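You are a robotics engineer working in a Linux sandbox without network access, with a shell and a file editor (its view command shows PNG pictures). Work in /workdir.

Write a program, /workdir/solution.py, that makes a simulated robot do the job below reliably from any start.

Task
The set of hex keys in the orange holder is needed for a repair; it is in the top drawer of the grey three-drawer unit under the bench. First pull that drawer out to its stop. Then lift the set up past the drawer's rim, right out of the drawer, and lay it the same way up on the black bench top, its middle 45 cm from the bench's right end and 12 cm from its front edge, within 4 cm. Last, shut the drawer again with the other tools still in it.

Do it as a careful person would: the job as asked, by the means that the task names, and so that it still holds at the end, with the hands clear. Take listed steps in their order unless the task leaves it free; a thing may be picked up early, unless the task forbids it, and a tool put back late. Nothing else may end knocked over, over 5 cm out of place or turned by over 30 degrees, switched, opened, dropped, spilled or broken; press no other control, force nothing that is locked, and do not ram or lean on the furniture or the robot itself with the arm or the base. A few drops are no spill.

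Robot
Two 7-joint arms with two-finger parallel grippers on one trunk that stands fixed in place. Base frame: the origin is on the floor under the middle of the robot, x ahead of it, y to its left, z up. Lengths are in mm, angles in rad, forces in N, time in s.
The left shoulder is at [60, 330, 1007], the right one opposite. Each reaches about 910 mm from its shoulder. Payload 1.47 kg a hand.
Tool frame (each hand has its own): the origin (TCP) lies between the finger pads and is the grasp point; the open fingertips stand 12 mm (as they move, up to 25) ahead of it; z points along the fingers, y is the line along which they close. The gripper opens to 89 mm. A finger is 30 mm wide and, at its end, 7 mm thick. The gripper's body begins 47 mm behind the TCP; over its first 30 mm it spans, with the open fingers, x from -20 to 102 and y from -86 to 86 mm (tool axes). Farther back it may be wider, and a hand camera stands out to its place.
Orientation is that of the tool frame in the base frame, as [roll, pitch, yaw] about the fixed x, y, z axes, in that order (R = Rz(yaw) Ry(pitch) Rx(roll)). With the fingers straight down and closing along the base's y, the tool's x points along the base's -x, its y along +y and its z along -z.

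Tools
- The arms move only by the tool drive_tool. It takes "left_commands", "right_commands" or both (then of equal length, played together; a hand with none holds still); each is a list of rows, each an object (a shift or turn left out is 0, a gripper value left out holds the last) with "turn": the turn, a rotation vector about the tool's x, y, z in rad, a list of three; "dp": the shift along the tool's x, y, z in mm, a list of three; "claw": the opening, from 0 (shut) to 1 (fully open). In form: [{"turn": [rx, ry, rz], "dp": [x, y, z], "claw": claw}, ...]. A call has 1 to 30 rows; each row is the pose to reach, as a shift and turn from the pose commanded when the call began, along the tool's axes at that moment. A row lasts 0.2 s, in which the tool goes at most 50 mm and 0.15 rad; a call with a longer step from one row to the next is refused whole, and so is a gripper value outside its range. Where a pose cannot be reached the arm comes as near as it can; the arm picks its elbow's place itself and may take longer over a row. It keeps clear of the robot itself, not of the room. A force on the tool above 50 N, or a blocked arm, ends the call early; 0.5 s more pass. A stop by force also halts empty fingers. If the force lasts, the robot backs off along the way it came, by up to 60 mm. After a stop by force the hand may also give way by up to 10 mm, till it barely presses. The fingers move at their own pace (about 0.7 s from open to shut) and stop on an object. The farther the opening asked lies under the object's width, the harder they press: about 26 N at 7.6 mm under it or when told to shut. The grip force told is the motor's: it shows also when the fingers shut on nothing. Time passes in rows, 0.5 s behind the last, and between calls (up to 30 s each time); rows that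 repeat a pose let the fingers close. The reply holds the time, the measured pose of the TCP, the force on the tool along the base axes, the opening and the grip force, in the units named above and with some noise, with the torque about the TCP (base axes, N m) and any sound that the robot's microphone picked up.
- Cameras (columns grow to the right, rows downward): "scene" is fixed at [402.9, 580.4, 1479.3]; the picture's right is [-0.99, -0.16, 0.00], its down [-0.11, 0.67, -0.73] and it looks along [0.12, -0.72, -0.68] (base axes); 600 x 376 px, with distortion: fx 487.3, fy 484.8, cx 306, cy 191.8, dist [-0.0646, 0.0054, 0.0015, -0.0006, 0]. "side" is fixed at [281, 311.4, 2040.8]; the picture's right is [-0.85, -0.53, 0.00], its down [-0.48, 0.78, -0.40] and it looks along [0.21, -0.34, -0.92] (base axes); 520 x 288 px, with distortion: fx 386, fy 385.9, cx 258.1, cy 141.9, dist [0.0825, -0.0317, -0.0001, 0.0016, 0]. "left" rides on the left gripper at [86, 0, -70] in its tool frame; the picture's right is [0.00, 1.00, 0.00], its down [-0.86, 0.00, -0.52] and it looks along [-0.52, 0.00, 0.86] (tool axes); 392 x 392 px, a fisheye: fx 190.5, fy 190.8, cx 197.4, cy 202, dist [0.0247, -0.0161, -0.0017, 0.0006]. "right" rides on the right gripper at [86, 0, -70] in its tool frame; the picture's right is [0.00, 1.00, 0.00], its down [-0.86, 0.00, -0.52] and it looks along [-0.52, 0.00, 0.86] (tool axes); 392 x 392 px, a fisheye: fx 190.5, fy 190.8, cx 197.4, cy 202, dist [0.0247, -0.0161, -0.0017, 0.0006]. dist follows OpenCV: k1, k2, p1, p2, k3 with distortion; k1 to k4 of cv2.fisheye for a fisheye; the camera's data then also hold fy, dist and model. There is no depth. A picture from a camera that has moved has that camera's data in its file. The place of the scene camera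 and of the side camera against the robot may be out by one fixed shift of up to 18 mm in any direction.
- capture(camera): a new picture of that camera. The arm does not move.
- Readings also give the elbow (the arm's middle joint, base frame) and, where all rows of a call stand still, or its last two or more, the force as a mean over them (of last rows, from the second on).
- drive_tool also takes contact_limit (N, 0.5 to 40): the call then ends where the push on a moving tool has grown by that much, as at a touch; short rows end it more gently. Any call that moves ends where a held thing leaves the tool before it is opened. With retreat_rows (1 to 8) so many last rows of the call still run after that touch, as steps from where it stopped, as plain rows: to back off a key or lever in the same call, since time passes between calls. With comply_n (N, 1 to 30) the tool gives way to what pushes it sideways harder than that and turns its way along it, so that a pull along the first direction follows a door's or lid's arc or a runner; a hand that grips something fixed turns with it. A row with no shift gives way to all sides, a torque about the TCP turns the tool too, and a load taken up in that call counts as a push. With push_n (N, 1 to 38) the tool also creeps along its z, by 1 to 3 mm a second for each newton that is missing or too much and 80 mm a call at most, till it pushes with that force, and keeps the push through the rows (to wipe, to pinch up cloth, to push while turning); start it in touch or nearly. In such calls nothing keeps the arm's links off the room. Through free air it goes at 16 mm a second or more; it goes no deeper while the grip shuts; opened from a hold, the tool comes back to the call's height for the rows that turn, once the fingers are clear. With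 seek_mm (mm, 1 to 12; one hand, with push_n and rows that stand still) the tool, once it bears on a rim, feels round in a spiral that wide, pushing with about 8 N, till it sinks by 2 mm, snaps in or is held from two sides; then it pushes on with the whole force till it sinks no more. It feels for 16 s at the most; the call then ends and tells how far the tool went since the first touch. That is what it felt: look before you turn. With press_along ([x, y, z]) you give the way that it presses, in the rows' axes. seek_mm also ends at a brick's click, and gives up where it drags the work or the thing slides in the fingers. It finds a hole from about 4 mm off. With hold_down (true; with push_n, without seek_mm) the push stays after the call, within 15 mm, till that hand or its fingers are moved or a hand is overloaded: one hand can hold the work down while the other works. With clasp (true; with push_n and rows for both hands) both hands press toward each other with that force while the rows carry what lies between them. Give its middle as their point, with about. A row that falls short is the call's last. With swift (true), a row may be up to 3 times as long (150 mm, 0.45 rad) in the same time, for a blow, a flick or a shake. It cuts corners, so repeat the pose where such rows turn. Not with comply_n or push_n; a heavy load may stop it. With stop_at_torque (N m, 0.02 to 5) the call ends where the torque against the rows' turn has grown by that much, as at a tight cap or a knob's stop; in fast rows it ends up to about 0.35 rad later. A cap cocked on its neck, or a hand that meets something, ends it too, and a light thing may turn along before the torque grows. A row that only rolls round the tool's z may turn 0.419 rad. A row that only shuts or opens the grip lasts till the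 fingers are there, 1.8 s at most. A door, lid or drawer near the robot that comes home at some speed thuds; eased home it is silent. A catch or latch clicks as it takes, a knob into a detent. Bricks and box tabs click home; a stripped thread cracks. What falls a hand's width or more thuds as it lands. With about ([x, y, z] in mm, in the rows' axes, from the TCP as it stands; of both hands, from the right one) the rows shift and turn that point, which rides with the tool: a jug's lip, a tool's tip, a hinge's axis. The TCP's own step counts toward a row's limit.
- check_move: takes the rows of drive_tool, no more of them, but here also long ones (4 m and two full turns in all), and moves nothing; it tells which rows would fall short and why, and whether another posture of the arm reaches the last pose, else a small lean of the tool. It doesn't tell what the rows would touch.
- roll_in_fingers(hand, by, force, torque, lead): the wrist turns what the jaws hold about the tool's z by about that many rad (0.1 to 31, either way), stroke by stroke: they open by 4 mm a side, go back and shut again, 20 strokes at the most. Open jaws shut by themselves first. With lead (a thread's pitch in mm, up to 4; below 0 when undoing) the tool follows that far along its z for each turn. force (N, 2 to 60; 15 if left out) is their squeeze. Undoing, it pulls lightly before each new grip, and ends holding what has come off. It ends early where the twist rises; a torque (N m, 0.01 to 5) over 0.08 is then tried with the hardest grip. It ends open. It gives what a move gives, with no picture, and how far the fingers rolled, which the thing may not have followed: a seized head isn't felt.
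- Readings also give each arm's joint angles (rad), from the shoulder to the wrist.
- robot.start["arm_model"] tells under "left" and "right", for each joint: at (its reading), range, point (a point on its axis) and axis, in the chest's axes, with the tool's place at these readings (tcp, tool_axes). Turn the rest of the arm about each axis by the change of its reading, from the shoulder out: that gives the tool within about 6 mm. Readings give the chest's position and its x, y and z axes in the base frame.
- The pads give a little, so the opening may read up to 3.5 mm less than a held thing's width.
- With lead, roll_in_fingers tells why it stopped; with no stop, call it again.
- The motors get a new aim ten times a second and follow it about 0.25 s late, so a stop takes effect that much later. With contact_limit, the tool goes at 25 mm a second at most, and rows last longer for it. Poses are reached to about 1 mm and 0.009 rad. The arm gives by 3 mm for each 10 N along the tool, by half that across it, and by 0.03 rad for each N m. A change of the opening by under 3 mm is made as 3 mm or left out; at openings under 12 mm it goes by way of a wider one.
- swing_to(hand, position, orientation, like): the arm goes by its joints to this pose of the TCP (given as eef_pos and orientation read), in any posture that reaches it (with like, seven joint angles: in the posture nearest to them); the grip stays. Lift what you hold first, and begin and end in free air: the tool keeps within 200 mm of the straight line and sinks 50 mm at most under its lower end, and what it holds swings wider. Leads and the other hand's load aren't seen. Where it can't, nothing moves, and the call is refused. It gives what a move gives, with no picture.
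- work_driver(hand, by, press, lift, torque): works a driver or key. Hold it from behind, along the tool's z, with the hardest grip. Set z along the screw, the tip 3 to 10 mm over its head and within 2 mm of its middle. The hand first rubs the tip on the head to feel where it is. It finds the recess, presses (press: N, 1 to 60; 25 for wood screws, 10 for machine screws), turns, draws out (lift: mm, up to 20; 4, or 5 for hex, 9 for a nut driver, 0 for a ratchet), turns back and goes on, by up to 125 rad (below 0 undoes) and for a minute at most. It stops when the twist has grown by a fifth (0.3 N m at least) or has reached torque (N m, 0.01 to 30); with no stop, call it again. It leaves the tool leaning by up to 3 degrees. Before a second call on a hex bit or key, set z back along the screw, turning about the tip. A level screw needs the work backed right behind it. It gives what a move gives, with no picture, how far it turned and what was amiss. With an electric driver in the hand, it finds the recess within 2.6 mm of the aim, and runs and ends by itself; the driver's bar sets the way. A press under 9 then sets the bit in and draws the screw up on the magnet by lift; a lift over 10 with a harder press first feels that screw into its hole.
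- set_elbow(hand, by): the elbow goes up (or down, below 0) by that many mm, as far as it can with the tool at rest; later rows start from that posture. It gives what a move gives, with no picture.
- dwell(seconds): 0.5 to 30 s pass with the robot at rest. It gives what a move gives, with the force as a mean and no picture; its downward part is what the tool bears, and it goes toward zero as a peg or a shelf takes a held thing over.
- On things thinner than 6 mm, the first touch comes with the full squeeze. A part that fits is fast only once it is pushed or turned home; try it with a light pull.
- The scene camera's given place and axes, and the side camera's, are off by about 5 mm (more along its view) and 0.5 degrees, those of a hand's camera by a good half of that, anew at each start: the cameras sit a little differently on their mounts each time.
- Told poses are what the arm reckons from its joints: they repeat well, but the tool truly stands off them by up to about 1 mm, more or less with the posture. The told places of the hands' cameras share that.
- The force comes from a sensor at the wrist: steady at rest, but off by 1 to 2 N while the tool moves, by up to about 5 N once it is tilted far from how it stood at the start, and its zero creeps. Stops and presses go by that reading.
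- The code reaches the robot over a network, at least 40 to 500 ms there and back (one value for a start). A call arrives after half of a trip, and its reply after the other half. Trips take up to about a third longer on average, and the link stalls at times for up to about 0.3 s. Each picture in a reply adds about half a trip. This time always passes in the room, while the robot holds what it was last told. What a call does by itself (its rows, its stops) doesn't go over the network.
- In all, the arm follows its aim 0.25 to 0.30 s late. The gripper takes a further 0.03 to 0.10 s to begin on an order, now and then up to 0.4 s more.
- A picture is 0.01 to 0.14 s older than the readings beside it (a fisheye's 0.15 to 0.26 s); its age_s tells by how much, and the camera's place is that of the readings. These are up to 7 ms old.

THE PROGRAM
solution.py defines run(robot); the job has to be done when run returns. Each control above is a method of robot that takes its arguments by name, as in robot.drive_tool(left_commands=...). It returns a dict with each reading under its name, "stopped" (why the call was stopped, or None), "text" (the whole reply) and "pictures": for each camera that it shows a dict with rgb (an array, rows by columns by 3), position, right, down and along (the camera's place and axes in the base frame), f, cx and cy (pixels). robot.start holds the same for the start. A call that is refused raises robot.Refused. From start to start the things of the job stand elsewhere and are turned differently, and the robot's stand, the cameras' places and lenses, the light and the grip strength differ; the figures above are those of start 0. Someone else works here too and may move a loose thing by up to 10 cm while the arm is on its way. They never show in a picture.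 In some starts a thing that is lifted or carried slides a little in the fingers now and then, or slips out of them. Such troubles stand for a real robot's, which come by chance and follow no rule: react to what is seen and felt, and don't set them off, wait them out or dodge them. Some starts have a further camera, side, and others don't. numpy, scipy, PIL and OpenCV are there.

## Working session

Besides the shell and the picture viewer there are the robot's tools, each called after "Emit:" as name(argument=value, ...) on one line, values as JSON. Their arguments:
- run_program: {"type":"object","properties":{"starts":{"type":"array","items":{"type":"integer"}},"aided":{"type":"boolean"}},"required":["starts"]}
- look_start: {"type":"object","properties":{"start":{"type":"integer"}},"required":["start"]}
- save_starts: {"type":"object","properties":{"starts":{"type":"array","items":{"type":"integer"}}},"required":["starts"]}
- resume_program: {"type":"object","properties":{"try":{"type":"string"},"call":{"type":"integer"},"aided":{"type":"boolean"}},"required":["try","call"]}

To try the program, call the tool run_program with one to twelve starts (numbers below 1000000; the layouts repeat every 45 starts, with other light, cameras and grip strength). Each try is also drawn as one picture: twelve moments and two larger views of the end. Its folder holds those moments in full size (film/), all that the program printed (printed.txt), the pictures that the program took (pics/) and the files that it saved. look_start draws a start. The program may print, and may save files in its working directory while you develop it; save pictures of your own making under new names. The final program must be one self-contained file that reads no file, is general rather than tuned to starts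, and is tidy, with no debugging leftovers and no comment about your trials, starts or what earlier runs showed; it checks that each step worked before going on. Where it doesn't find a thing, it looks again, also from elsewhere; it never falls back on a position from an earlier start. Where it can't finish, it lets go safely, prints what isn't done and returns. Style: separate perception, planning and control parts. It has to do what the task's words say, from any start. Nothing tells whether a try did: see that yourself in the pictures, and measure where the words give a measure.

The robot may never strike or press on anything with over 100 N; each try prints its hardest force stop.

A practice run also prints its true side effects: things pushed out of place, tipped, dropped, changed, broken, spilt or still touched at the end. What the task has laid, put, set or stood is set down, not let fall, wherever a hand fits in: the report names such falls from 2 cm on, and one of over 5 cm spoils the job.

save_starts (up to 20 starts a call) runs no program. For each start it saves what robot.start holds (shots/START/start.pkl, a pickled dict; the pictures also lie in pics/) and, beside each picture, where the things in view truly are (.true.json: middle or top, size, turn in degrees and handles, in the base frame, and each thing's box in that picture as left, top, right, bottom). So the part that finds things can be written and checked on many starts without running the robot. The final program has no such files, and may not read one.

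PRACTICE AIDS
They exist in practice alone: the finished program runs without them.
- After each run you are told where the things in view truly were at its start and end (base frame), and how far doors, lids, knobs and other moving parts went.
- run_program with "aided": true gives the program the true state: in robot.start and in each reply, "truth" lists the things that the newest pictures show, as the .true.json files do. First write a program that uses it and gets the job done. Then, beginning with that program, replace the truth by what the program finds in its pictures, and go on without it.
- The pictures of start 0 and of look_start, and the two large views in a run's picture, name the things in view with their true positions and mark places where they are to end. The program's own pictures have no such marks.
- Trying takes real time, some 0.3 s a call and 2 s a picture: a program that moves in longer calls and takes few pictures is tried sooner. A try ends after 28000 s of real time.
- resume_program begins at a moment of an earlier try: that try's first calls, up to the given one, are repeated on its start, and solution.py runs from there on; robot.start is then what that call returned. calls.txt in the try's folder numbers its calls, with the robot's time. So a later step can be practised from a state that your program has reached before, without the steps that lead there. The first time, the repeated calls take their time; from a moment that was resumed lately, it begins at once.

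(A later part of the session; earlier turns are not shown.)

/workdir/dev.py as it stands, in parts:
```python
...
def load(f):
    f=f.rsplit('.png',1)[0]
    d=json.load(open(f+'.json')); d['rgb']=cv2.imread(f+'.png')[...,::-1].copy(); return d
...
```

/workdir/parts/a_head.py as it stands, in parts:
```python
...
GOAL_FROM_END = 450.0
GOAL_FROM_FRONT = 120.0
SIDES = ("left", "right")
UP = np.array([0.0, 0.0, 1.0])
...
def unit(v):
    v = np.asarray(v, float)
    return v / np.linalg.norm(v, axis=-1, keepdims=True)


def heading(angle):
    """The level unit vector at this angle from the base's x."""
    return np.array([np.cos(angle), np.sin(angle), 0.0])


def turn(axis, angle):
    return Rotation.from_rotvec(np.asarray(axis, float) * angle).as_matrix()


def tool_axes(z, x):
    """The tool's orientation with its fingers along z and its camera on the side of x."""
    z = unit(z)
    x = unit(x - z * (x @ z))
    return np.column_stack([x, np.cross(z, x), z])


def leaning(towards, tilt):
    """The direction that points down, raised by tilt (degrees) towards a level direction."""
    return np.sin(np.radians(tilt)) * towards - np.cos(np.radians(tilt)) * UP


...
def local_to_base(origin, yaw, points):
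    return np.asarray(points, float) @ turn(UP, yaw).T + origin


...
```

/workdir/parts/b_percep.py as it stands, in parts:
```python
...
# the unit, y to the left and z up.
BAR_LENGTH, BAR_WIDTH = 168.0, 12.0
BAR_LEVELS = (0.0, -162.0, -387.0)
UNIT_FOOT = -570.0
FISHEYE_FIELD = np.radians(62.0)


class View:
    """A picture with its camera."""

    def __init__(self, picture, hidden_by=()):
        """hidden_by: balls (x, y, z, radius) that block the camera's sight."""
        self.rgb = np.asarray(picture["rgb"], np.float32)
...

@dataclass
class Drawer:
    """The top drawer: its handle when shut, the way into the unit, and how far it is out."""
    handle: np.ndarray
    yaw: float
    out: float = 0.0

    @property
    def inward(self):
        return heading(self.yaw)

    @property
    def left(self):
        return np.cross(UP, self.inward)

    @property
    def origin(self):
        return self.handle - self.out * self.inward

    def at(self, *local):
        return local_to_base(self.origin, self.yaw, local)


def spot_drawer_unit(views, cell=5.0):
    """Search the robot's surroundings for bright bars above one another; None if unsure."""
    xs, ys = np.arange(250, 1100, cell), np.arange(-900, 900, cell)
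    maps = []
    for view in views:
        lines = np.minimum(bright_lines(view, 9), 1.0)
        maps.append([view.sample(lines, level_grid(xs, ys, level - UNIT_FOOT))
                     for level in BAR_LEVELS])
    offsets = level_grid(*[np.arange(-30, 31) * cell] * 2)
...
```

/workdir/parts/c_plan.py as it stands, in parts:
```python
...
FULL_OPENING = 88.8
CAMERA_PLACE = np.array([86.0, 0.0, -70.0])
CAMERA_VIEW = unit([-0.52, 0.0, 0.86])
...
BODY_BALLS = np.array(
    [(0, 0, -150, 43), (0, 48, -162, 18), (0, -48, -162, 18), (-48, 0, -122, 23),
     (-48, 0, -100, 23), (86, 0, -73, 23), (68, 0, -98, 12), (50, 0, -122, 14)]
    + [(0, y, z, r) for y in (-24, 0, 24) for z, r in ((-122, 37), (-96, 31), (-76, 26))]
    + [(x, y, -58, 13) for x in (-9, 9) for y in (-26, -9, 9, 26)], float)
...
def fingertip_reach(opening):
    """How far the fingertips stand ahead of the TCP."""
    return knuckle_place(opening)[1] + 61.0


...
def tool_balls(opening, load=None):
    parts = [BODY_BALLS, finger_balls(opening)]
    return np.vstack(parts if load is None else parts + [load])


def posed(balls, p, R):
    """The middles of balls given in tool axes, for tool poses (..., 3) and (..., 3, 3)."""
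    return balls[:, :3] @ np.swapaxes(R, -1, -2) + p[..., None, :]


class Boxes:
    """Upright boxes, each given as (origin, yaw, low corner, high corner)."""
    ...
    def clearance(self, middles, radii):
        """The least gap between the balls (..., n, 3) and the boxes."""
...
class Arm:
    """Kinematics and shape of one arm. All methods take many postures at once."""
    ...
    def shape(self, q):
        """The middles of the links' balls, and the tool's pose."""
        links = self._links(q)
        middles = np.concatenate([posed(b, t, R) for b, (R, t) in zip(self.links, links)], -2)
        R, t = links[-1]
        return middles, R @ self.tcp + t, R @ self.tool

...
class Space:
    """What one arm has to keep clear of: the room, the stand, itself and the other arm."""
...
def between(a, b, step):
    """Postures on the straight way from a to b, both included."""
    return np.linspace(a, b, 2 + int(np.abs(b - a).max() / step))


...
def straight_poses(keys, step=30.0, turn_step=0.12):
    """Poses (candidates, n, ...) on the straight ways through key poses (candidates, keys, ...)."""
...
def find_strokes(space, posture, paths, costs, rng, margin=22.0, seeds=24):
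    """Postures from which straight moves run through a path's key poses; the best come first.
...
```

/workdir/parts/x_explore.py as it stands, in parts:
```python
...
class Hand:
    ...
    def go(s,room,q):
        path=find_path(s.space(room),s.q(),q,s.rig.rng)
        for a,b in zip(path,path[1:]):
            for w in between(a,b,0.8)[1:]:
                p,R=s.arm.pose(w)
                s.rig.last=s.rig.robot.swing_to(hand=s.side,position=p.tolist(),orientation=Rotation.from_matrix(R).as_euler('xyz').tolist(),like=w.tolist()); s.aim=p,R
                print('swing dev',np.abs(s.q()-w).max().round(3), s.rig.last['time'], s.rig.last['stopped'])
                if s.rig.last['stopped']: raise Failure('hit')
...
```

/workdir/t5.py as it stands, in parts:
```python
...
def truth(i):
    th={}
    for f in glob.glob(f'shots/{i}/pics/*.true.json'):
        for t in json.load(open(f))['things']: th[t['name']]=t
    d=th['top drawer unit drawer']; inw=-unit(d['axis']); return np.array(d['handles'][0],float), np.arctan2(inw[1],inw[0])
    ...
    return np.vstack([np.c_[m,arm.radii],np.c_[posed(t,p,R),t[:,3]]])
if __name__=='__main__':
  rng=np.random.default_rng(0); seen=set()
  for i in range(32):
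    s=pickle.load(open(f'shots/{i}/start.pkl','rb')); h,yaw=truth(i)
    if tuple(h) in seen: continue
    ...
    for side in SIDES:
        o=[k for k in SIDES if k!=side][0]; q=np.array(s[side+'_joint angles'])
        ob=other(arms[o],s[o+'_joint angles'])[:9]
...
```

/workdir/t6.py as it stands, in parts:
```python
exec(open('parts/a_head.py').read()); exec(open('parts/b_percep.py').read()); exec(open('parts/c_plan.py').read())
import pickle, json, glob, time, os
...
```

View /workdir/tmp/g.png

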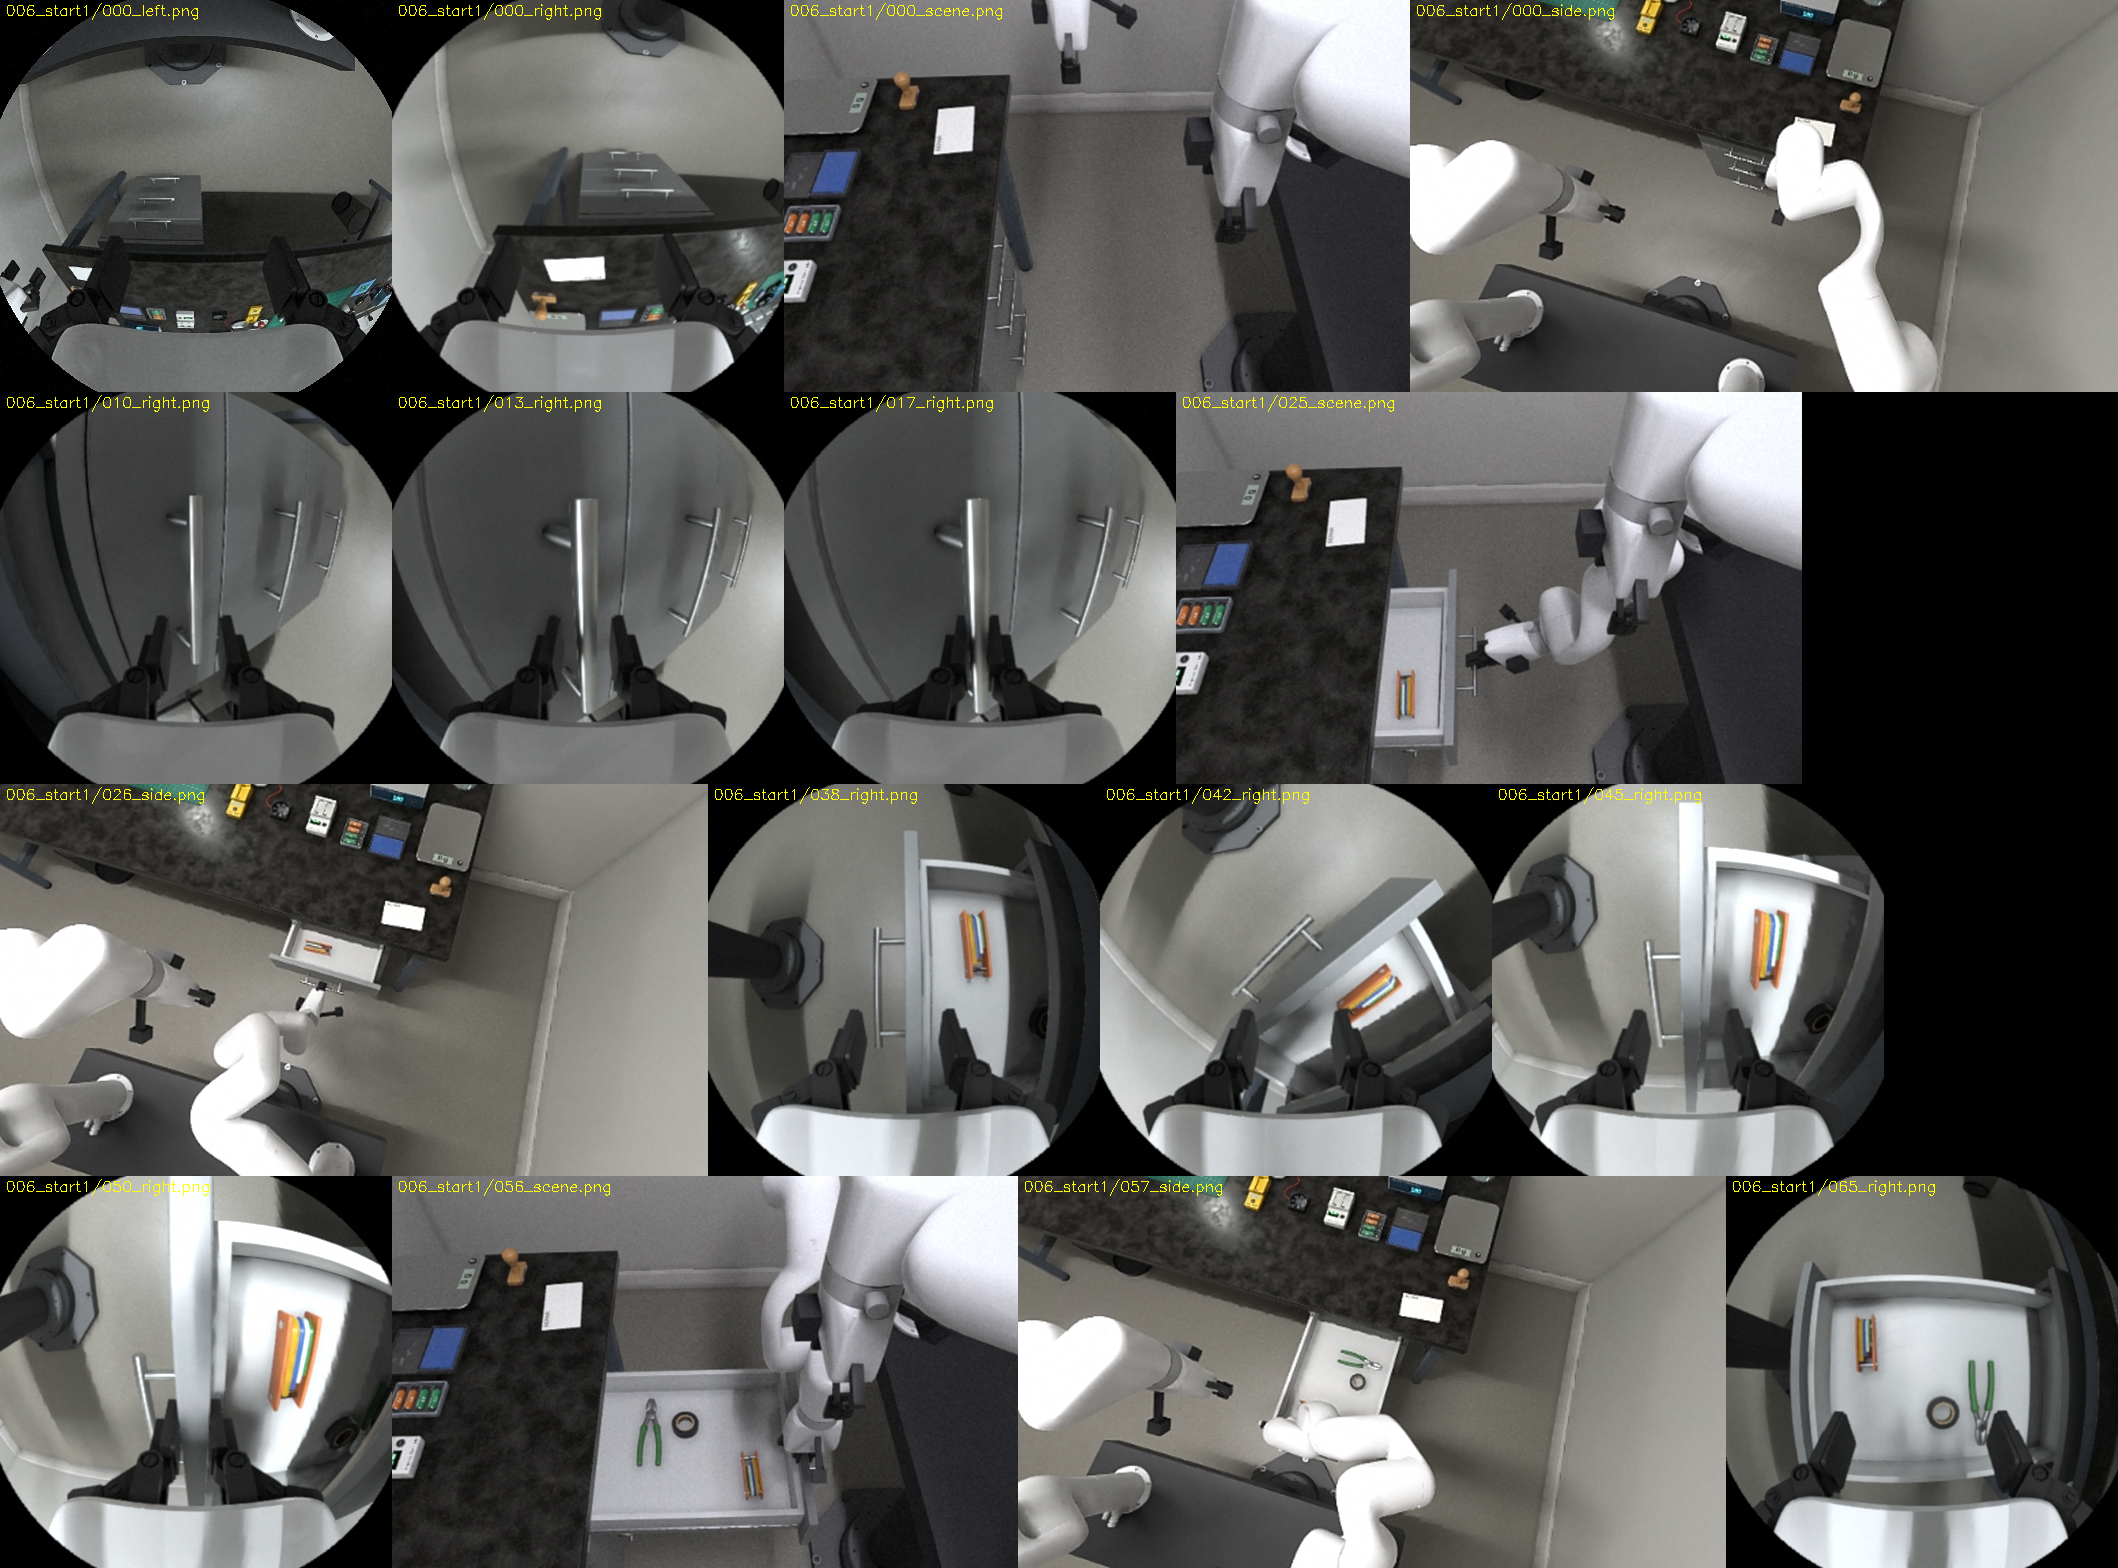

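```bash
cd /workdir && python3 - <<'E'
import re
s=open('parts/b_percep.py').read()
s=s.replace('''BAR_LENGTH, BAR_WIDTH = 168.0, 12.0
BAR_LEVELS = (0.0, -162.0, -387.0)
UNIT_FOOT = -570.0
''','''BAR_LENGTH, BAR_WIDTH = 168.0, 12.0
BAR_LEVELS = (0.0, -162.0, -387.0)
UNIT_FOOT = -570.0
PANEL = ((39.0, -207.0, -66.0), (57.0, 207.0, 62.0))
TRAY = ((57.0, -174.5, -45.0), (540.0, 174.5, 35.0))
TRAY_WALL = 11.0
TRAY_FLOOR = -33.0
TRAVEL = 455.0
BENCH_HEIGHT, BENCH_SLAB = 800.0, 38.0
SET_SIZE = np.array([105.0, 36.0, 28.0])
''')
s=s.replace('''def spot_drawer_unit(''','''@dataclass
class Bench:
    """The bench top: its front right corner, and the way from its front edge to its back."""
    corner: np.ndarray
    yaw: float

    def at(self, *local):
        return local_to_base(self.corner, self.yaw, local)

    @property
    def goal(self):
        return self.at(GOAL_FROM_FRONT, GOAL_FROM_END, 0)


@dataclass
class KeySet:
    """The set of hex keys: the point of the ground under its middle, and its long axis."""
    foot: np.ndarray
    yaw: float


def spot_drawer_unit(''')
open('parts/b_percep.py','w').write(s)
E
cat > parts/d_task.py <<'E'


# ----------------------------------------------------------------------------------------------
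# Planning: the tool paths of the job's steps
# ----------------------------------------------------------------------------------------------

SET_OPENING = 58.0
CARRY_HEIGHT = 38.0
HOVER = 70.0


def furniture(bench, drawer):
    """Boxes round the bench, the things that stand at its back, and the unit's body."""
    on_bench = (((0, -5, -BENCH_SLAB), (800, 2400, 0)), ((30, -5, -112), (800, 2400, -BENCH_SLAB)),
                ((30, -5, -BENCH_HEIGHT), (115, 100, -BENCH_SLAB)),
                ((190, -5, 0), (800, 2400, 100)), ((370, -5, 0), (800, 2400, 290)))
    return ([(bench.corner, bench.yaw, *box) for box in on_bench]
            + [(drawer.handle, drawer.yaw, (PANEL[0][0], -212, UNIT_FOOT), (550, 212, -68)),
               (drawer.handle, drawer.yaw, (PANEL[1][0], -212, UNIT_FOOT), (550, 212, 92))])


def drawer_boxes(drawer, hollow=False):
    """Boxes round the drawer's handle, its front and its tray: a block, or floor and walls."""
    (front, right, low), (back, left, rim) = TRAY
    tray = [TRAY]
    if hollow:
        tray = [((front, right, low), (back, left, TRAY_FLOOR)),
                ((front, right, low), (front + TRAY_WALL + 2, left, rim)),
                ((front, right, low), (back, right + TRAY_WALL, rim)),
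                ((front, left - TRAY_WALL, low), (back, left, rim))]
    handle = (-BAR_WIDTH / 2, -BAR_LENGTH / 2, -BAR_WIDTH / 2), (front, BAR_LENGTH / 2, BAR_WIDTH / 2)
    return [(drawer.origin, drawer.yaw, *box) for box in [handle, PANEL] + tray]


def tool_clearance(boxes, balls, poses):
    """The least gap between the tool and the boxes on the straight ways through the poses."""
    places, axes = straight_poses([np.array([[pose[i] for pose in poses]]) for i in (0, 1)])
    return Boxes(boxes).clearance(posed(balls, places, axes), balls[:, 3]).min()


@dataclass
class Option:
    """One way to do a step: the tool's key poses, the fingers' opening, and a price."""
    poses: list
    opening: float
    cost: float = 0.0
    grip: float = 0.0


def look_options(room, eyes, target):
    """Tool poses that aim the hand's camera at the target from one of the eyes, the first best."""
    camera = tool_axes(CAMERA_VIEW, np.array([-1.0, 0.0, 0.0]))
    balls, options = tool_balls(FULL_OPENING), []
    for (rank, eye), roll in itertools.product(enumerate(eyes), np.arange(8) * np.pi / 4):
        view = unit(target - eye)
        axes = turn(view, roll) @ tool_axes(view, np.cross(view, heading(1.0))) @ camera.T
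        pose = eye - axes @ CAMERA_PLACE, axes
        if tool_clearance(room, balls, [pose]) > 30:
            options.append(Option([pose], FULL_OPENING, 0.7 * rank))
    return options


def drawer_holds(drawer):
    """Places to pinch the drawer: (TCP, tool axes, thickness, cost)."""
    for roll in (1, -1):
        for tilt, aside in itertools.product((35, 45, 55, 65), (-30, 0, 30)):
            axes = tool_axes(leaning(drawer.inward, tilt), roll * drawer.left)
            yield (drawer.at(0, aside, 0) - 9 * axes[:, 2], axes, BAR_WIDTH,
                   abs(tilt - 55) / 25 + abs(aside) / 100)
        (front, _, _), (back, _, top) = PANEL
        for aside in (-130, -65, 0, 65, 130):
            yield (drawer.at((front + back) / 2, aside, top + 10),
                   tool_axes(-UP, roll * drawer.left), back - front, 0.5 + abs(aside) / 400)
        _, (_, side, rim) = TRAY
        for depth, sign in itertools.product((100, 135), (1, -1)):
            yield (drawer.at(depth, sign * (side - TRAY_WALL / 2), rim + 9),
                   tool_axes(-UP, roll * drawer.inward), TRAY_WALL, 1.2)


def slide_options(bench, drawer, out):
    """Ways to take hold of the drawer, slide it until it is this far out, and let go."""
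    fixed, options = furniture(bench, drawer), []
    shift = (drawer.out - out) * drawer.inward
    for place, axes, thickness, cost in drawer_holds(drawer):
        opening, back = thickness + 24, -45 * axes[:, 2]
        poses = [(p, axes) for p in (place + back, place, place + shift, place + shift + back)]
        balls = tool_balls(opening)
        if (tool_clearance(fixed[:-2], balls, poses) > 20
                and tool_clearance(fixed[-2:], balls, poses) > 8):
            options.append(Option(poses, opening, cost, thickness))
    return options


def set_grasp(foot, lean, tilt, along):
    """The tool's pose with its fingers beside the set's plates, leaning along the set."""
    forward = heading(lean)
    axes = tool_axes(leaning(forward, tilt), leaning(forward, tilt + 90))
    sine, cosine = np.sin(np.radians(tilt)), np.cos(np.radians(tilt))
    height = 6 + fingertip_reach(SET_SIZE[1]) * cosine + 15 * sine
    return foot + (along - 13 * sine) * forward + height * UP, axes


def set_balls(foot, yaw, pose):
    """Balls that cover the set, in the axes of a tool at this pose."""
    length, width, height = SET_SIZE
    middles = local_to_base(foot, yaw, [(x, 0, height / 2) for x in np.linspace(-0.4, 0.4, 5) * length])
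    return np.c_[(middles - pose[0]) @ pose[1], np.full(5, width / 2 + 2)]


def carry_poses(bench, drawer, foot, lean, tilt, along, swivel):
    """Key poses: over the set, at it, lifted, half way, over the goal, at the goal, off it."""
    level = bench.corner[2] + CARRY_HEIGHT
    if foot[2] < bench.corner[2] - 50:
        lifted = foot + HOVER * UP
        half_way = bench.at(-130, GOAL_FROM_END - 25, CARRY_HEIGHT)
    else:
        lifted = foot + CARRY_HEIGHT * UP
        half_way = np.array([*(foot + bench.goal)[:2] / 2, level])
    stations = ((foot + HOVER * UP, 0), (foot, 0), (lifted, 0), (half_way, 0.6),
                (bench.goal + CARRY_HEIGHT * UP, 1), (bench.goal, 1), (bench.goal + HOVER * UP, 1))
    return [set_grasp(place, lean + share * swivel, tilt, along) for place, share in stations]


def carry_options(bench, drawer, keys):
    """Ways to take the set and lay it at the goal, with only turns about the vertical between."""
    room = furniture(bench, drawer) + drawer_boxes(drawer, hollow=True)
    open_tool, options = tool_balls(SET_OPENING), []
    for lean, tilt in itertools.product((keys.yaw, keys.yaw + np.pi), (0, 20, 35, 45, 55)):
        for along in (0, 12, -12, 24, -24):
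            taking = carry_poses(bench, drawer, keys.foot, lean, tilt, along, 0.0)[:2]
            if tool_clearance(room, open_tool, taking) > 4:
                break
        else:
            continue
        loaded = tool_balls(SET_SIZE[1], set_balls(keys.foot, keys.yaw, taking[1]))
        for swivel in np.radians(np.arange(-240, 241, 20)):
            if np.cos(lean + swivel - bench.yaw) < 0 and tilt > 0:
                continue
            poses = carry_poses(bench, drawer, keys.foot, lean, tilt, along, swivel)
            if (tool_clearance(room, loaded, poses[2:5]) > 8
                    and tool_clearance(room, open_tool, poses[5:]) > 4):
                cost = tilt / 50 + abs(along) / 12 + abs(swivel) / 4
                option = Option(poses, SET_OPENING, cost, SET_SIZE[1])
                option.recipe = lean, tilt, along, swivel
                options.append(option)
    return options
E
cat > t8.py <<'E'
import sys
for f in ('a_head','b_percep','c_plan','d_task'): exec(open(f'parts/{f}.py').read())
import pickle, json, glob, time, os
from t5 import truth
np.set_printoptions(precision=1,suppress=True,linewidth=170)
def other(arm,q):
    m,p,R=arm.shape(np.array(q)); t=np.vstack([BODY_BALLS[:8],[(0,0,-100,52),(0,55,-45,35),(0,-55,-45,35),(0,45,0,22),(0,-45,0,22)]])
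    return np.vstack([np.c_[m,arm.radii],np.c_[posed(t,p,R),t[:,3]]])
def layouts():
    seen=set()
    for i in range(32):
        h,yaw=truth(i)
        if tuple(h) in seen: continue
        seen.add(tuple(h)); s=pickle.load(open(f'shots/{i}/start.pkl','rb'))
        d=Drawer(h,yaw); yield i,s,d,Bench(d.at(-22,-380,230),yaw)
def park(s,room,rng):
    out={}
    for side,sg in zip(SIDES,(1,-1)):
        arm=Arm(s,side); q=np.array(s[side+'_joint angles'])
        sp=Space(arm,room,np.array([[0,0,-999,1.]]),88.8)
        paths=[[(np.array([260,sg*560,1120.]),tool_axes(-UP,heading(a)))] for a in np.arange(8)*np.pi/4]
        st=find_strokes(sp,q,paths,np.zeros(8),rng)[0]; out[side]=arm,st.first
    return out
def best(P,room,opts,rng,**k):
    res=[]
    for side in SIDES:
        o=[x for x in SIDES if x!=side][0]
        if not opts: res.append(None); continue
        sp=Space(P[side][0],room,other(*P[o]),max(x.opening for x in opts))
        st=find_strokes(sp,P[side][1],[x.poses for x in opts],[x.cost for x in opts],rng,**k)
        res.append((len(st),st[0],opts[st[0].index]) if st else None)
    return res
if __name__=='__main__':
  rng=np.random.default_rng(0)
  for i,s,d,b in layouts():
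    room=furniture(b,d); P=park(s,room,rng); t0=time.time()
    print(i,d.handle,round(np.degrees(d.yaw)),P['left'][1],P['right'][1])
    for a,z in ((0,465),(0,220),(0,190),(190,465),(220,465),(455,190),(190,-8),(220,-8)):
        dd=replace(d,out=a); opts=slide_options(b,dd,z)
        r=best(P,room+drawer_boxes(replace(d,out=min(a,z))),opts,rng)
        print('   ',a,z,len(opts),[None if x is None else (x[0],round(x[1].cost,1),x[2].grip,round(np.degrees(np.arccos(-x[2].poses[0][1][2,2])))) for x in r])
    print(time.time()-t0)
E
OMP_NUM_THREADS=1 timeout 550 python3 t8.py 2>&1 | sed 's/np.float64//g'
```

```text
0 [742. -70. 570.] 0 [ 0.2 -0.8 -0.6  2.1 -0.5  1.7 -2.7] [ 0.7 -1.1 -0.7  2.  -0.7  2.  -2.3]
    0 465 18 [None, None]
    0 220 18 [(76, (1.3), 12.0, 55), (125, (1.0), 12.0, 55)]
    0 190 18 [(89, (1.3), 12.0, 55), (138, (1.0), 12.0, 55)]
    190 465 34 [(63, (1.4), 18.0, 0), (76, (1.4), 18.0, 0)]
    220 465 36 [(85, (1.4), 18.0, 0), (111, (1.3), 18.0, 0)]
    455 190 34 [(62, (1.4), 18.0, 0), (96, (1.4), 18.0, 0)]
    190 -8 18 [(35, (1.4), 12.0, 55), (120, (0.9), 12.0, 55)]
    220 -8 18 [(21, (1.4), 12.0, 55), (120, (0.9), 12.0, 55)]
2.649458169937134
1 [ 742. -120.  570.] 0 [-0.  -0.7 -0.5  2.1 -0.3  1.7 -2. ] [ 0.8 -1.2 -0.7  2.  -0.8  2.1 -2.2]
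    0 465 18 [None, None]
    0 220 18 [None, (108, (1.1), 12.0, 55)]
    0 190 18 [None, (106, (1.0), 12.0, 55)]
    190 465 34 [(54, (1.4), 18.0, 0), (69, (1.4), 18.0, 0)]
    220 465 36 [(73, (1.3), 18.0, 0), (90, (1.4), 18.0, 0)]
    455 190 34 [(51, (1.4), 18.0, 0), (84, (1.4), 18.0, 0)]
    190 -8 18 [None, (118, (0.9), 12.0, 55)]
    220 -8 18 [None, (106, (0.9), 12.0, 55)]
2.1864373683929443
3 [742. -20. 570.] 0 [ 0.3 -0.8 -0.6  2.1 -0.5  1.8 -2.6] [ 0.6 -1.  -0.7  2.1 -0.6  1.9 -2.4]
    0 465 18 [None, None]
    0 220 18 [(136, (1.0), 12.0, 55), (143, (1.0), 12.0, 55)]
    0 190 18 [(154, (1.0), 12.0, 55), (153, (1.0), 12.0, 55)]
    190 465 34 [(67, (1.3), 18.0, 0), (83, (1.4), 18.0, 0)]
    220 465 36 [(92, (1.3), 18.0, 0), (89, (1.3), 18.0, 0)]
    455 190 34 [(61, (1.4), 18.0, 0), (79, (1.4), 18.0, 0)]
    190 -8 18 [(131, (0.9), 12.0, 55), (138, (0.9), 12.0, 55)]
    220 -8 18 [(114, (0.9), 12.0, 55), (122, (0.9), 12.0, 55)]
2.7426133155822754
4 [692. -70. 570.] 0 [ 0.3 -0.8 -0.7  2.1 -0.5  1.8 -2.6] [ 0.6 -1.  -0.7  2.1 -0.6  1.9 -2.4]
    0 465 18 [None, None]
    0 220 18 [(34, (2.4), 12.0, 45), (31, (1.9), 12.0, 45)]
    0 190 18 [(99, (2.1), 12.0, 55), (108, (1.9), 12.0, 45)]
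    190 465 34 [(59, (1.9), 18.0, 0), (85, (1.9), 18.0, 0)]
    220 465 36 [(93, (1.9), 18.0, 0), (104, (1.9), 18.0, 0)]
    455 190 34 [(53, (1.4), 18.0, 0), (80, (1.4), 18.0, 0)]
    190 -8 18 [(86, (2.0), 12.0, 55), (110, (1.7), 12.0, 45)]
    220 -8 18 [(32, (3.1), 12.0, 45), (23, (2.2), 12.0, 45)]
2.4772231578826904
5 [ 692. -120.  570.] 0 [-0.3 -0.6 -0.4  2.1 -0.2  1.6 -2.2] [ 0.7 -1.1 -0.7  2.  -0.7  2.  -2.3]
    0 465 18 [None, None]
    0 220 18 [(11, (2.9), 12.0, 45), (34, (1.5), 12.0, 45)]
    0 190 18 [(39, (1.8), 12.0, 45), (87, (1.7), 12.0, 45)]
    190 465 34 [(76, (1.9), 18.0, 0), (76, (2.0), 18.0, 0)]
    220 465 36 [(89, (1.9), 18.0, 0), (104, (2.0), 18.0, 0)]
    455 190 34 [(52, (1.4), 18.0, 0), (76, (1.4), 18.0, 0)]
    190 -8 18 [(36, (2.1), 12.0, 55), (95, (1.8), 12.0, 45)]
    220 -8 18 [(10, (3.3), 12.0, 45), (32, (1.8), 12.0, 45)]
2.3159141540527344
8 [610. 511. 570.] 45 [-0.8 -0.6 -0.   2.1 -0.   1.6  2.3] [-0.3 -0.6 -0.4  2.1 -0.2  1.6 -2.2]
    0 465 18 [None, None]
    0 220 18 [(55, (1.0), 12.0, 55), None]
    0 190 18 [(74, (0.9), 12.0, 55), None]
    190 465 34 [(60, (1.2), 18.0, 0), None]
    220 465 36 [(65, (1.2), 18.0, 0), None]
    455 190 34 [(62, (1.4), 18.0, 0), None]
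    190 -8 18 [(70, (0.9), 12.0, 55), None]
    220 -8 18 [(54, (0.9), 12.0, 55), None]
1.8102071285247803
9 [716.  51. 570.] 45 [-0.7 -0.6 -0.1  2.1 -0.1  1.6  2.4] [ 0.7 -1.1 -0.7  2.  -0.7  2.  -2.3]
    0 465 18 [None, (3, (2.4), 12.0, 45)]
    0 220 18 [(15, (2.1), 12.0, 55), (49, (1.5), 12.0, 45)]
    0 190 18 [(24, (1.5), 12.0, 55), (57, (1.5), 12.0, 45)]
    190 465 34 [(17, (1.5), 18.0, 0), (117, (1.3), 18.0, 0)]
    220 465 36 [(28, (1.5), 18.0, 0), (112, (1.3), 18.0, 0)]
    455 190 34 [(36, (1.7), 18.0, 0), (103, (1.3), 18.0, 0)]
    190 -8 18 [(20, (1.5), 12.0, 55), (37, (1.6), 12.0, 45)]
    220 -8 18 [(20, (2.2), 12.0, 55), (26, (1.6), 12.0, 55)]
2.011357069015503
11 [645. 122. 570.] 45 [-0.8 -0.6 -0.1  2.1 -0.   1.6  2.3] [ 0.4 -0.9 -0.7  2.1 -0.5  1.8 -2.6]
    0 465 18 [None, None]
    0 220 18 [(49, (1.0), 12.0, 55), (103, (1.3), 12.0, 55)]
    0 190 18 [(49, (0.9), 12.0, 55), (119, (1.1), 12.0, 55)]
    190 465 34 [(29, (1.6), 18.0, 0), (94, (1.2), 18.0, 0)]
    220 465 36 [(37, (1.4), 18.0, 0), (111, (1.2), 18.0, 0)]
    455 190 34 [(51, (1.4), 18.0, 0), (88, (1.2), 18.0, 0)]
    190 -8 18 [(35, (0.9), 12.0, 55), (83, (1.2), 12.0, 55)]
    220 -8 18 [(52, (1.0), 12.0, 55), (72, (1.5), 12.0, 45)]
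2.2011032104492188
12 [539. 440. 570.] 45 [-0.8 -0.6 -0.   2.1 -0.   1.6  2.3] [-0.1 -0.7 -0.5  2.1 -0.3  1.7 -2.1]
    0 465 18 [None, None]
    0 220 18 [(9, (2.3), 12.0, 45), None]
    0 190 18 [(22, (1.7), 12.0, 45), None]
    190 465 34 [(25, (1.5), 18.0, 0), None]
    220 465 36 [(16, (1.5), 18.0, 0), None]
    455 190 34 [(22, (1.7), 18.0, 0), None]
    190 -8 18 [(22, (1.7), 12.0, 45), None]
    220 -8 18 [(9, (3.0), 12.0, 45), None]
1.5791842937469482
14 [692. -20. 570.] 0 [ 0.3 -0.8 -0.6  2.1 -0.5  1.8 -2.7] [ 0.6 -1.1 -0.7  2.  -0.7  1.9 -2.4]
    0 465 18 [None, None]
    0 220 18 [(41, (2.4), 12.0, 45), (40, (2.5), 12.0, 45)]
    0 190 18 [(106, (2.1), 12.0, 45), (106, (1.9), 12.0, 45)]
    190 465 34 [(85, (1.9), 18.0, 0), (77, (1.9), 18.0, 0)]
    220 465 36 [(97, (1.9), 18.0, 0), (97, (1.9), 18.0, 0)]
    455 190 34 [(66, (1.4), 18.0, 0), (73, (1.4), 18.0, 0)]
    190 -8 18 [(93, (2.0), 12.0, 55), (92, (2.0), 12.0, 55)]
    220 -8 18 [(36, (2.8), 12.0, 45), (32, (3.1), 12.0, 45)]
2.440497398376465
15 [ 546. -150.  570.] -45 [ 0.3 -0.8 -0.6  2.1 -0.5  1.8 -2.7] [ 0.5 -1.  -0.7  2.1 -0.6  1.9 -2.5]
    0 465 18 [None, None]
    0 220 18 [None, (64, (2.5), 12.0, 45)]
    0 190 18 [(11, (2.3), 12.0, 45), (95, (1.8), 12.0, 55)]
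    190 465 34 [(53, (1.8), 18.0, 0), (50, (1.6), 18.0, 0)]
    220 465 36 [(52, (1.8), 18.0, 0), (59, (1.6), 18.0, 0)]
    455 190 34 [(39, (1.6), 18.0, 0), (40, (1.8), 18.0, 0)]
    190 -8 18 [(17, (1.9), 12.0, 45), (97, (1.9), 12.0, 55)]
    220 -8 18 [(5, (2.8), 12.0, 45), (67, (2.7), 12.0, 45)]
2.155660629272461
23 [792. -20. 570.] 0 [ 0.2 -0.8 -0.6  2.1 -0.5  1.7 -2.7] [ 0.6 -1.  -0.7  2.1 -0.6  1.9 -2.5]
    0 465 18 [None, None]
    0 220 18 [(26, (4.4), 12.0, 65), (84, (1.6), 12.0, 55)]
    0 190 18 [(20, (4.4), 12.0, 65), (79, (1.5), 12.0, 55)]
    190 465 34 [(47, (1.4), 18.0, 0), (64, (1.4), 18.0, 0)]
    220 465 36 [(75, (1.4), 18.0, 0), (96, (1.4), 18.0, 0)]
    455 190 34 [(45, (1.4), 18.0, 0), (65, (1.4), 18.0, 0)]
    190 -8 18 [None, (31, (2.3), 12.0, 65)]
    220 -8 18 [None, (36, (2.3), 12.0, 65)]
2.430964946746826
30 [642. -70. 570.] 0 [ 0.3 -0.8 -0.6  2.1 -0.5  1.8 -2.7] [ 0.7 -1.1 -0.7  2.  -0.7  2.  -2.4]
    0 465 18 [None, None]
    0 220 18 [None, None]
    0 190 18 [(39, (2.7), 12.0, 45), (38, (2.8), 12.0, 45)]
    190 465 34 [None, None]
    220 465 36 [None, None]
    455 190 34 [None, None]
    190 -8 18 [(37, (2.9), 12.0, 45), (47, (2.7), 12.0, 45)]
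    220 -8 18 [None, None]
2.016951084136963
```

```bash
cd /workdir && sed -i 's/itertools.product((100, 135), (1, -1))/itertools.product((110, 200), (1, -1))/' parts/d_task.py && cat > t9.py <<'E'
from t8 import *
rng=np.random.default_rng(0)
L={i:(s,d,b) for i,s,d,b in layouts()}
s,d0,b0=L[30]
for hx,hy in ((642,-70),(642,-120),(642,-20),(592,-70),(792,-120),(792,-70),(842,-120)):
    d=Drawer(np.array([hx,hy,570.]),0.); b=Bench(d.at(-22,-380,230),0.)
    room=furniture(b,d); P=park(s,room,rng); print(hx,hy)
    for a,z in ((0,190),(0,150),(150,340),(190,340),(340,465),(190,465),(455,340),(455,190),(340,150),(190,-8),(150,-8)):
        dd=replace(d,out=a); opts=slide_options(b,dd,z)
        r=best(P,room+drawer_boxes(replace(d,out=min(a,z))),opts,rng)
        print('   ',a,z,len(opts),[None if x is None else (x[0],round(x[1].cost,1),x[2].grip,round(np.degrees(np.arccos(-x[2].poses[0][1][2,2])))) for x in r])
E
cat > t10.py <<'E'
from t8 import *
rng=np.random.default_rng(0)
for i,s,d,b in layouts():
    if i not in map(int,sys.argv[1:]): continue
    d=replace(d,out=455); room=furniture(b,d)+drawer_boxes(d,True); P=park(s,room,rng); print(i,d.handle)
    for x,y,a in ((140,45,0),(140,45,30),(140,45,60),(140,45,90),(140,45,135),(190,70,0),(190,70,90),(100,100,90),(125,130,0),(280,60,20)):
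        t0=time.time()
        k=KeySet(d.at(x,y,-33),d.yaw+np.radians(a)); opts=carry_options(b,d,k); t1=time.time()
        r=best(P,room,opts,rng,seeds=12)
        print('   ',x,y,a,len(opts),[None if x is None else (x[0],round(x[1].cost,1),x[2].recipe[1:3],round(np.degrees(x[2].recipe[3]))) for x in r],round(t1-t0,1),round(time.time()-t1,1))
E
export OMP_NUM_THREADS=1; (timeout 550 python3 t9.py 2>&1 | sed 's/np.float64//g' > tmp/o1.txt &) ; timeout 550 python3 t10.py 0 23 30 8 9 15 12 2>&1 | sed 's/np.float64//g'; cat tmp/o1.txt
```

```text
0 [742. -70. 570.]
    140 45 0 74 [(45, (2.7), (35, 0), 160), (9, (2.8), (45, 0), -160)] 0.2 1.0
    140 45 30 83 [(67, (2.2), (45, 0), 120), (7, (3.8), (35, 0), -180)] 0.2 1.3
    140 45 60 62 [(26, (2.6), (35, 0), 100), (2, (4.3), (35, 0), -220)] 0.2 1.0
    140 45 90 38 [None, None] 0.2 0.6
    140 45 135 83 [(1, (4.6), (35, 0), 220), (27, (2.2), (45, 0), -100)] 0.2 1.2
    190 70 0 92 [(14, (3.4), (35, 0), 160), (7, (3.5), (35, 0), -160)] 0.2 1.2
    190 70 90 82 [(33, (3.9), (35, -24), 60), (25, (2.2), (45, 0), -60)] 0.2 1.1
    100 100 90 0 [None, None] 0.0 0.0
    125 130 0 0 [None, None] 0.0 0.0
    280 60 20 84 [(6, (2.7), (45, 0), -40), (8, (2.5), (35, 0), 0)] 0.2 0.9
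8 [610. 511. 570.]
    140 45 0 74 [(107, (1.0), (0, 0), 60), None] 0.2 0.6
    140 45 30 83 [(58, (1.2), (0, 0), 100), None] 0.2 0.5
    140 45 60 62 [(94, (0.7), (0, 0), 0), None] 0.2 0.5
    140 45 90 38 [(85, (0.9), (0, 0), 40), None] 0.1 0.5
    140 45 135 83 [(123, (1.3), (0, 0), -80), None] 0.2 0.6
    190 70 0 92 [(132, (1.0), (0, 0), -60), None] 0.2 0.7
    190 70 90 82 [(111, (0.8), (0, 0), 40), None] 0.2 0.6
    100 100 90 0 [None, None] 0.0 0.0
    125 130 0 0 [None, None] 0.0 0.0
    280 60 20 84 [(185, (0.9), (0, 0), 40), None] 0.2 0.7
9 [716.  51. 570.]
    140 45 0 74 [(96, (1.5), (0, 0), 60), None] 0.2 0.8
    140 45 30 83 [(83, (1.9), (20, 0), 80), (1, (5.1), (45, 0), 180)] 0.2 0.7
    140 45 60 62 [(86, (1.3), (0, 0), 0), (1, (7.1), (45, 24), 100)] 0.2 0.8
    140 45 90 38 [(26, (1.7), (0, 0), -40), None] 0.2 0.6
    140 45 135 83 [(62, (1.4), (0, 0), -20), (13, (2.2), (35, 0), -140)] 0.2 0.9
    190 70 0 92 [(125, (1.2), (20, 0), 20), (3, (5.0), (35, 12), -20)] 0.2 1.0
    190 70 90 82 [(50, (1.5), (20, 0), 40), (41, (2.0), (35, 0), -100)] 0.2 1.0
    100 100 90 0 [None, None] 0.0 0.0
    125 130 0 0 [None, None] 0.0 0.0
    280 60 20 84 [(146, (1.1), (20, 0), 0), (12, (2.0), (45, 0), 0)] 0.2 1.0
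12 [539. 440. 570.]
    140 45 0 74 [(93, (2.1), (0, 0), -140), None] 0.2 0.6
    140 45 30 83 [(50, (2.1), (20, 0), 80), None] 0.2 0.5
    140 45 60 62 [(56, (2.1), (0, 0), -80), None] 0.2 0.6
    140 45 90 38 [(46, (1.2), (20, 0), -20), None] 0.2 0.5
    140 45 135 83 [(103, (1.8), (0, 0), -20), None] 0.2 0.8
    190 70 0 92 [(82, (2.2), (0, 0), -200), None] 0.2 0.7
    190 70 90 82 [(94, (1.6), (35, 0), -20), None] 0.2 1.0
    100 100 90 0 [None, None] 0.0 0.0
    125 130 0 0 [None, None] 0.0 0.0
    280 60 20 84 [(106, (0.9), (0, 0), 40), None] 0.2 0.7
15 [ 546. -150.  570.]
    140 45 0 74 [(10, (2.4), (35, 0), 220), (109, (1.7), (0, 0), -60)] 0.2 1.0
    140 45 30 83 [(23, (1.9), (35, 0), 120), (166, (1.7), (0, 0), 100)] 0.2 1.3
    140 45 60 62 [(25, (2.0), (35, 0), 140), (138, (0.9), (0, 0), -40)] 0.2 1.0
    140 45 90 38 [(14, (1.9), (20, 0), 100), (92, (1.1), (0, 0), -80)] 0.1 0.7
    140 45 135 83 [(9, (4.5), (20, 12), 40), (133, (1.6), (20, 0), -60)] 0.2 0.9
    190 70 0 92 [(30, (2.2), (20, 0), 20), (137, (0.9), (0, 0), -20)] 0.2 1.1
    190 70 90 82 [(60, (1.8), (20, 0), 100), (126, (1.1), (0, 0), -60)] 0.2 1.1
    100 100 90 0 [None, None] 0.0 0.0
    125 130 0 0 [None, None] 0.0 0.0
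    280 60 20 84 [(28, (2.1), (20, 0), 0), (109, (0.8), (0, 0), 0)] 0.2 1.0
23 [792. -20. 570.]
    140 45 0 74 [None, None] 0.2 0.8
    140 45 30 83 [(31, (3.3), (45, 0), 140), None] 0.2 1.2
    140 45 60 62 [None, None] 0.2 0.9
    140 45 90 38 [None, None] 0.1 0.6
    140 45 135 83 [None, None] 0.2 1.0
    190 70 0 92 [None, None] 0.2 1.1
    190 70 90 82 [(13, (3.9), (45, 0), -100), None] 0.2 1.0
    100 100 90 0 [None, None] 0.0 0.0
    125 130 0 0 [None, None] 0.0 0.0
    280 60 20 84 [(1, (4.0), (45, 0), -40), None] 0.2 0.9
30 [642. -70. 570.]
    140 45 0 74 [(66, (1.6), (20, 0), 120), (32, (1.8), (20, 0), -140)] 0.2 0.9
    140 45 30 83 [(130, (1.6), (20, 0), 100), (19, (1.9), (20, 0), -180)] 0.2 1.2
    140 45 60 62 [(88, (1.5), (20, 0), 60), (27, (2.2), (20, 0), -180)] 0.2 0.9
    140 45 90 38 [(33, (1.6), (20, 0), 20), (35, (1.6), (20, 0), -40)] 0.1 0.6
    140 45 135 83 [(15, (1.9), (20, 0), 180), (63, (1.6), (20, 0), -80)] 0.2 1.0
    190 70 0 92 [(41, (1.6), (20, 0), 120), (31, (1.8), (20, 0), -140)] 0.2 1.0
    190 70 90 82 [(61, (1.5), (20, 0), 40), (68, (1.6), (20, 0), -40)] 0.2 1.0
    100 100 90 0 [None, None] 0.0 0.0
    125 130 0 0 [None, None] 0.0 0.0
    280 60 20 84 [(14, (2.1), (20, 0), -60), (51, (1.6), (20, 0), 0)] 0.2 1.0
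642 -70
    0 190 18 [(39, (2.7), 12.0, 45), (36, (2.8), 12.0, 45)]
    0 150 18 [(88, (2.3), 12.0, 45), (96, (1.6), 12.0, 45)]
    150 340 24 [None, None]
    190 340 34 [(83, (1.4), 18.0, 0), (84, (1.3), 18.0, 0)]
    340 465 42 [(55, (1.9), 11.0, 0), (69, (1.9), 11.0, 0)]
    190 465 34 [None, None]
    455 340 42 [(67, (1.9), 11.0, 0), (89, (1.9), 11.0, 0)]
    455 190 34 [None, None]
    340 150 24 [None, None]
    190 -8 18 [(35, (3.0), 12.0, 45), (42, (2.8), 12.0, 45)]
    150 -8 18 [(89, (2.8), 12.0, 55), (86, (1.9), 12.0, 45)]
642 -120
    0 190 18 [(39, (2.7), 12.0, 45), (43, (2.8), 12.0, 45)]
    0 150 18 [(91, (1.9), 12.0, 45), (100, (1.4), 12.0, 45)]
    150 340 24 [None, None]
    190 340 34 [(62, (1.4), 18.0, 0), (95, (1.3), 18.0, 0)]
    340 465 42 [(41, (1.9), 11.0, 0), (83, (1.9), 11.0, 0)]
    190 465 34 [None, None]
    455 340 42 [(48, (1.9), 11.0, 0), (102, (1.9), 11.0, 0)]
    455 190 34 [None, None]
    340 150 24 [None, None]
    190 -8 18 [(42, (2.9), 12.0, 45), (42, (2.8), 12.0, 45)]
    150 -8 18 [(95, (2.7), 12.0, 45), (78, (1.9), 12.0, 45)]
642 -20
    0 190 18 [(40, (2.7), 12.0, 45), (41, (2.8), 12.0, 45)]
    0 150 18 [(81, (2.5), 12.0, 45), (93, (1.9), 12.0, 45)]
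    150 340 24 [None, None]
    190 340 34 [(90, (1.3), 18.0, 0), (79, (1.3), 18.0, 0)]
    340 465 42 [(83, (1.9), 11.0, 0), (59, (2.0), 11.0, 0)]
    190 465 34 [None, None]
    455 340 42 [(107, (1.9), 11.0, 0), (107, (2.0), 11.0, 0)]
    455 190 34 [None, None]
    340 150 24 [None, None]
    190 -8 18 [(43, (3.0), 12.0, 45), (44, (3.0), 12.0, 45)]
    150 -8 18 [(84, (2.8), 12.0, 55), (82, (2.6), 12.0, 45)]
592 -70
    0 190 18 [None, None]
    0 150 18 [(46, (3.4), 12.0, 45), (38, (3.5), 12.0, 45)]
    150 340 24 [None, None]
    190 340 34 [(75, (1.4), 18.0, 0), (78, (1.3), 18.0, 0)]
    340 465 42 [(64, (1.9), 11.0, 0), (47, (2.0), 11.0, 0)]
    190 465 34 [None, None]
    455 340 42 [(54, (1.9), 11.0, 0), (49, (2.0), 11.0, 0)]
    455 190 34 [None, None]
    340 150 24 [None, None]
    190 -8 18 [None, None]
    150 -8 18 [(38, (3.4), 12.0, 45), (39, (3.4), 12.0, 45)]
792 -120
    0 190 18 [None, (123, (1.4), 12.0, 55)]
    0 150 18 [None, (126, (1.1), 12.0, 55)]
    150 340 24 [(58, (1.9), 12.0, 35), (109, (1.7), 12.0, 35)]
    190 340 34 [(112, (1.7), 18.0, 0), (210, (1.3), 18.0, 0)]
    340 465 42 [(116, (1.4), 18.0, 0), (200, (1.3), 18.0, 0)]
    190 465 34 [(33, (1.7), 18.0, 0), (87, (1.3), 18.0, 0)]
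    455 340 42 [(119, (1.4), 18.0, 0), (202, (1.3), 18.0, 0)]
    455 190 34 [(24, (1.7), 18.0, 0), (86, (1.3), 18.0, 0)]
    340 150 24 [(60, (2.1), 12.0, 35), (76, (1.7), 12.0, 35)]
    190 -8 18 [None, (103, (1.3), 12.0, 55)]
    150 -8 18 [None, (106, (1.4), 12.0, 65)]
792 -70
    0 190 18 [None, (113, (1.1), 12.0, 55)]
    0 150 18 [None, (120, (1.1), 12.0, 55)]
    150 340 24 [(88, (1.9), 12.0, 35), (106, (1.7), 12.0, 35)]
    190 340 34 [(145, (1.5), 18.0, 0), (182, (1.4), 18.0, 0)]
    340 465 42 [(145, (1.4), 18.0, 0), (174, (1.3), 18.0, 0)]
    190 465 34 [(50, (1.5), 18.0, 0), (75, (1.4), 18.0, 0)]
    455 340 42 [(130, (1.4), 18.0, 0), (145, (1.4), 18.0, 0)]
    455 190 34 [(46, (1.5), 18.0, 0), (87, (1.4), 18.0, 0)]
    340 150 24 [(76, (2.0), 12.0, 35), (90, (1.7), 12.0, 35)]
    190 -8 18 [None, (101, (1.2), 12.0, 55)]
    150 -8 18 [None, (117, (1.3), 12.0, 65)]
842 -120
    0 190 18 [None, (10, (4.7), 12.0, 45)]
    0 150 18 [None, (8, (4.7), 12.0, 45)]
    150 340 24 [(84, (2.1), 12.0, 55), (161, (1.4), 12.0, 45)]
    190 340 34 [(132, (1.5), 12.0, 45), (254, (1.4), 12.0, 45)]
    340 465 42 [(148, (1.4), 18.0, 0), (216, (1.3), 18.0, 0)]
    190 465 34 [(5, (4.1), 12.0, 35), (107, (1.4), 18.0, 0)]
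    455 340 42 [(161, (1.4), 18.0, 0), (226, (1.3), 18.0, 0)]
    455 190 34 [(9, (3.5), 12.0, 35), (98, (1.3), 18.0, 0)]
    340 150 24 [(71, (1.9), 12.0, 45), (160, (1.3), 12.0, 45)]
    190 -8 18 [None, None]
    150 -8 18 [None, None]
```

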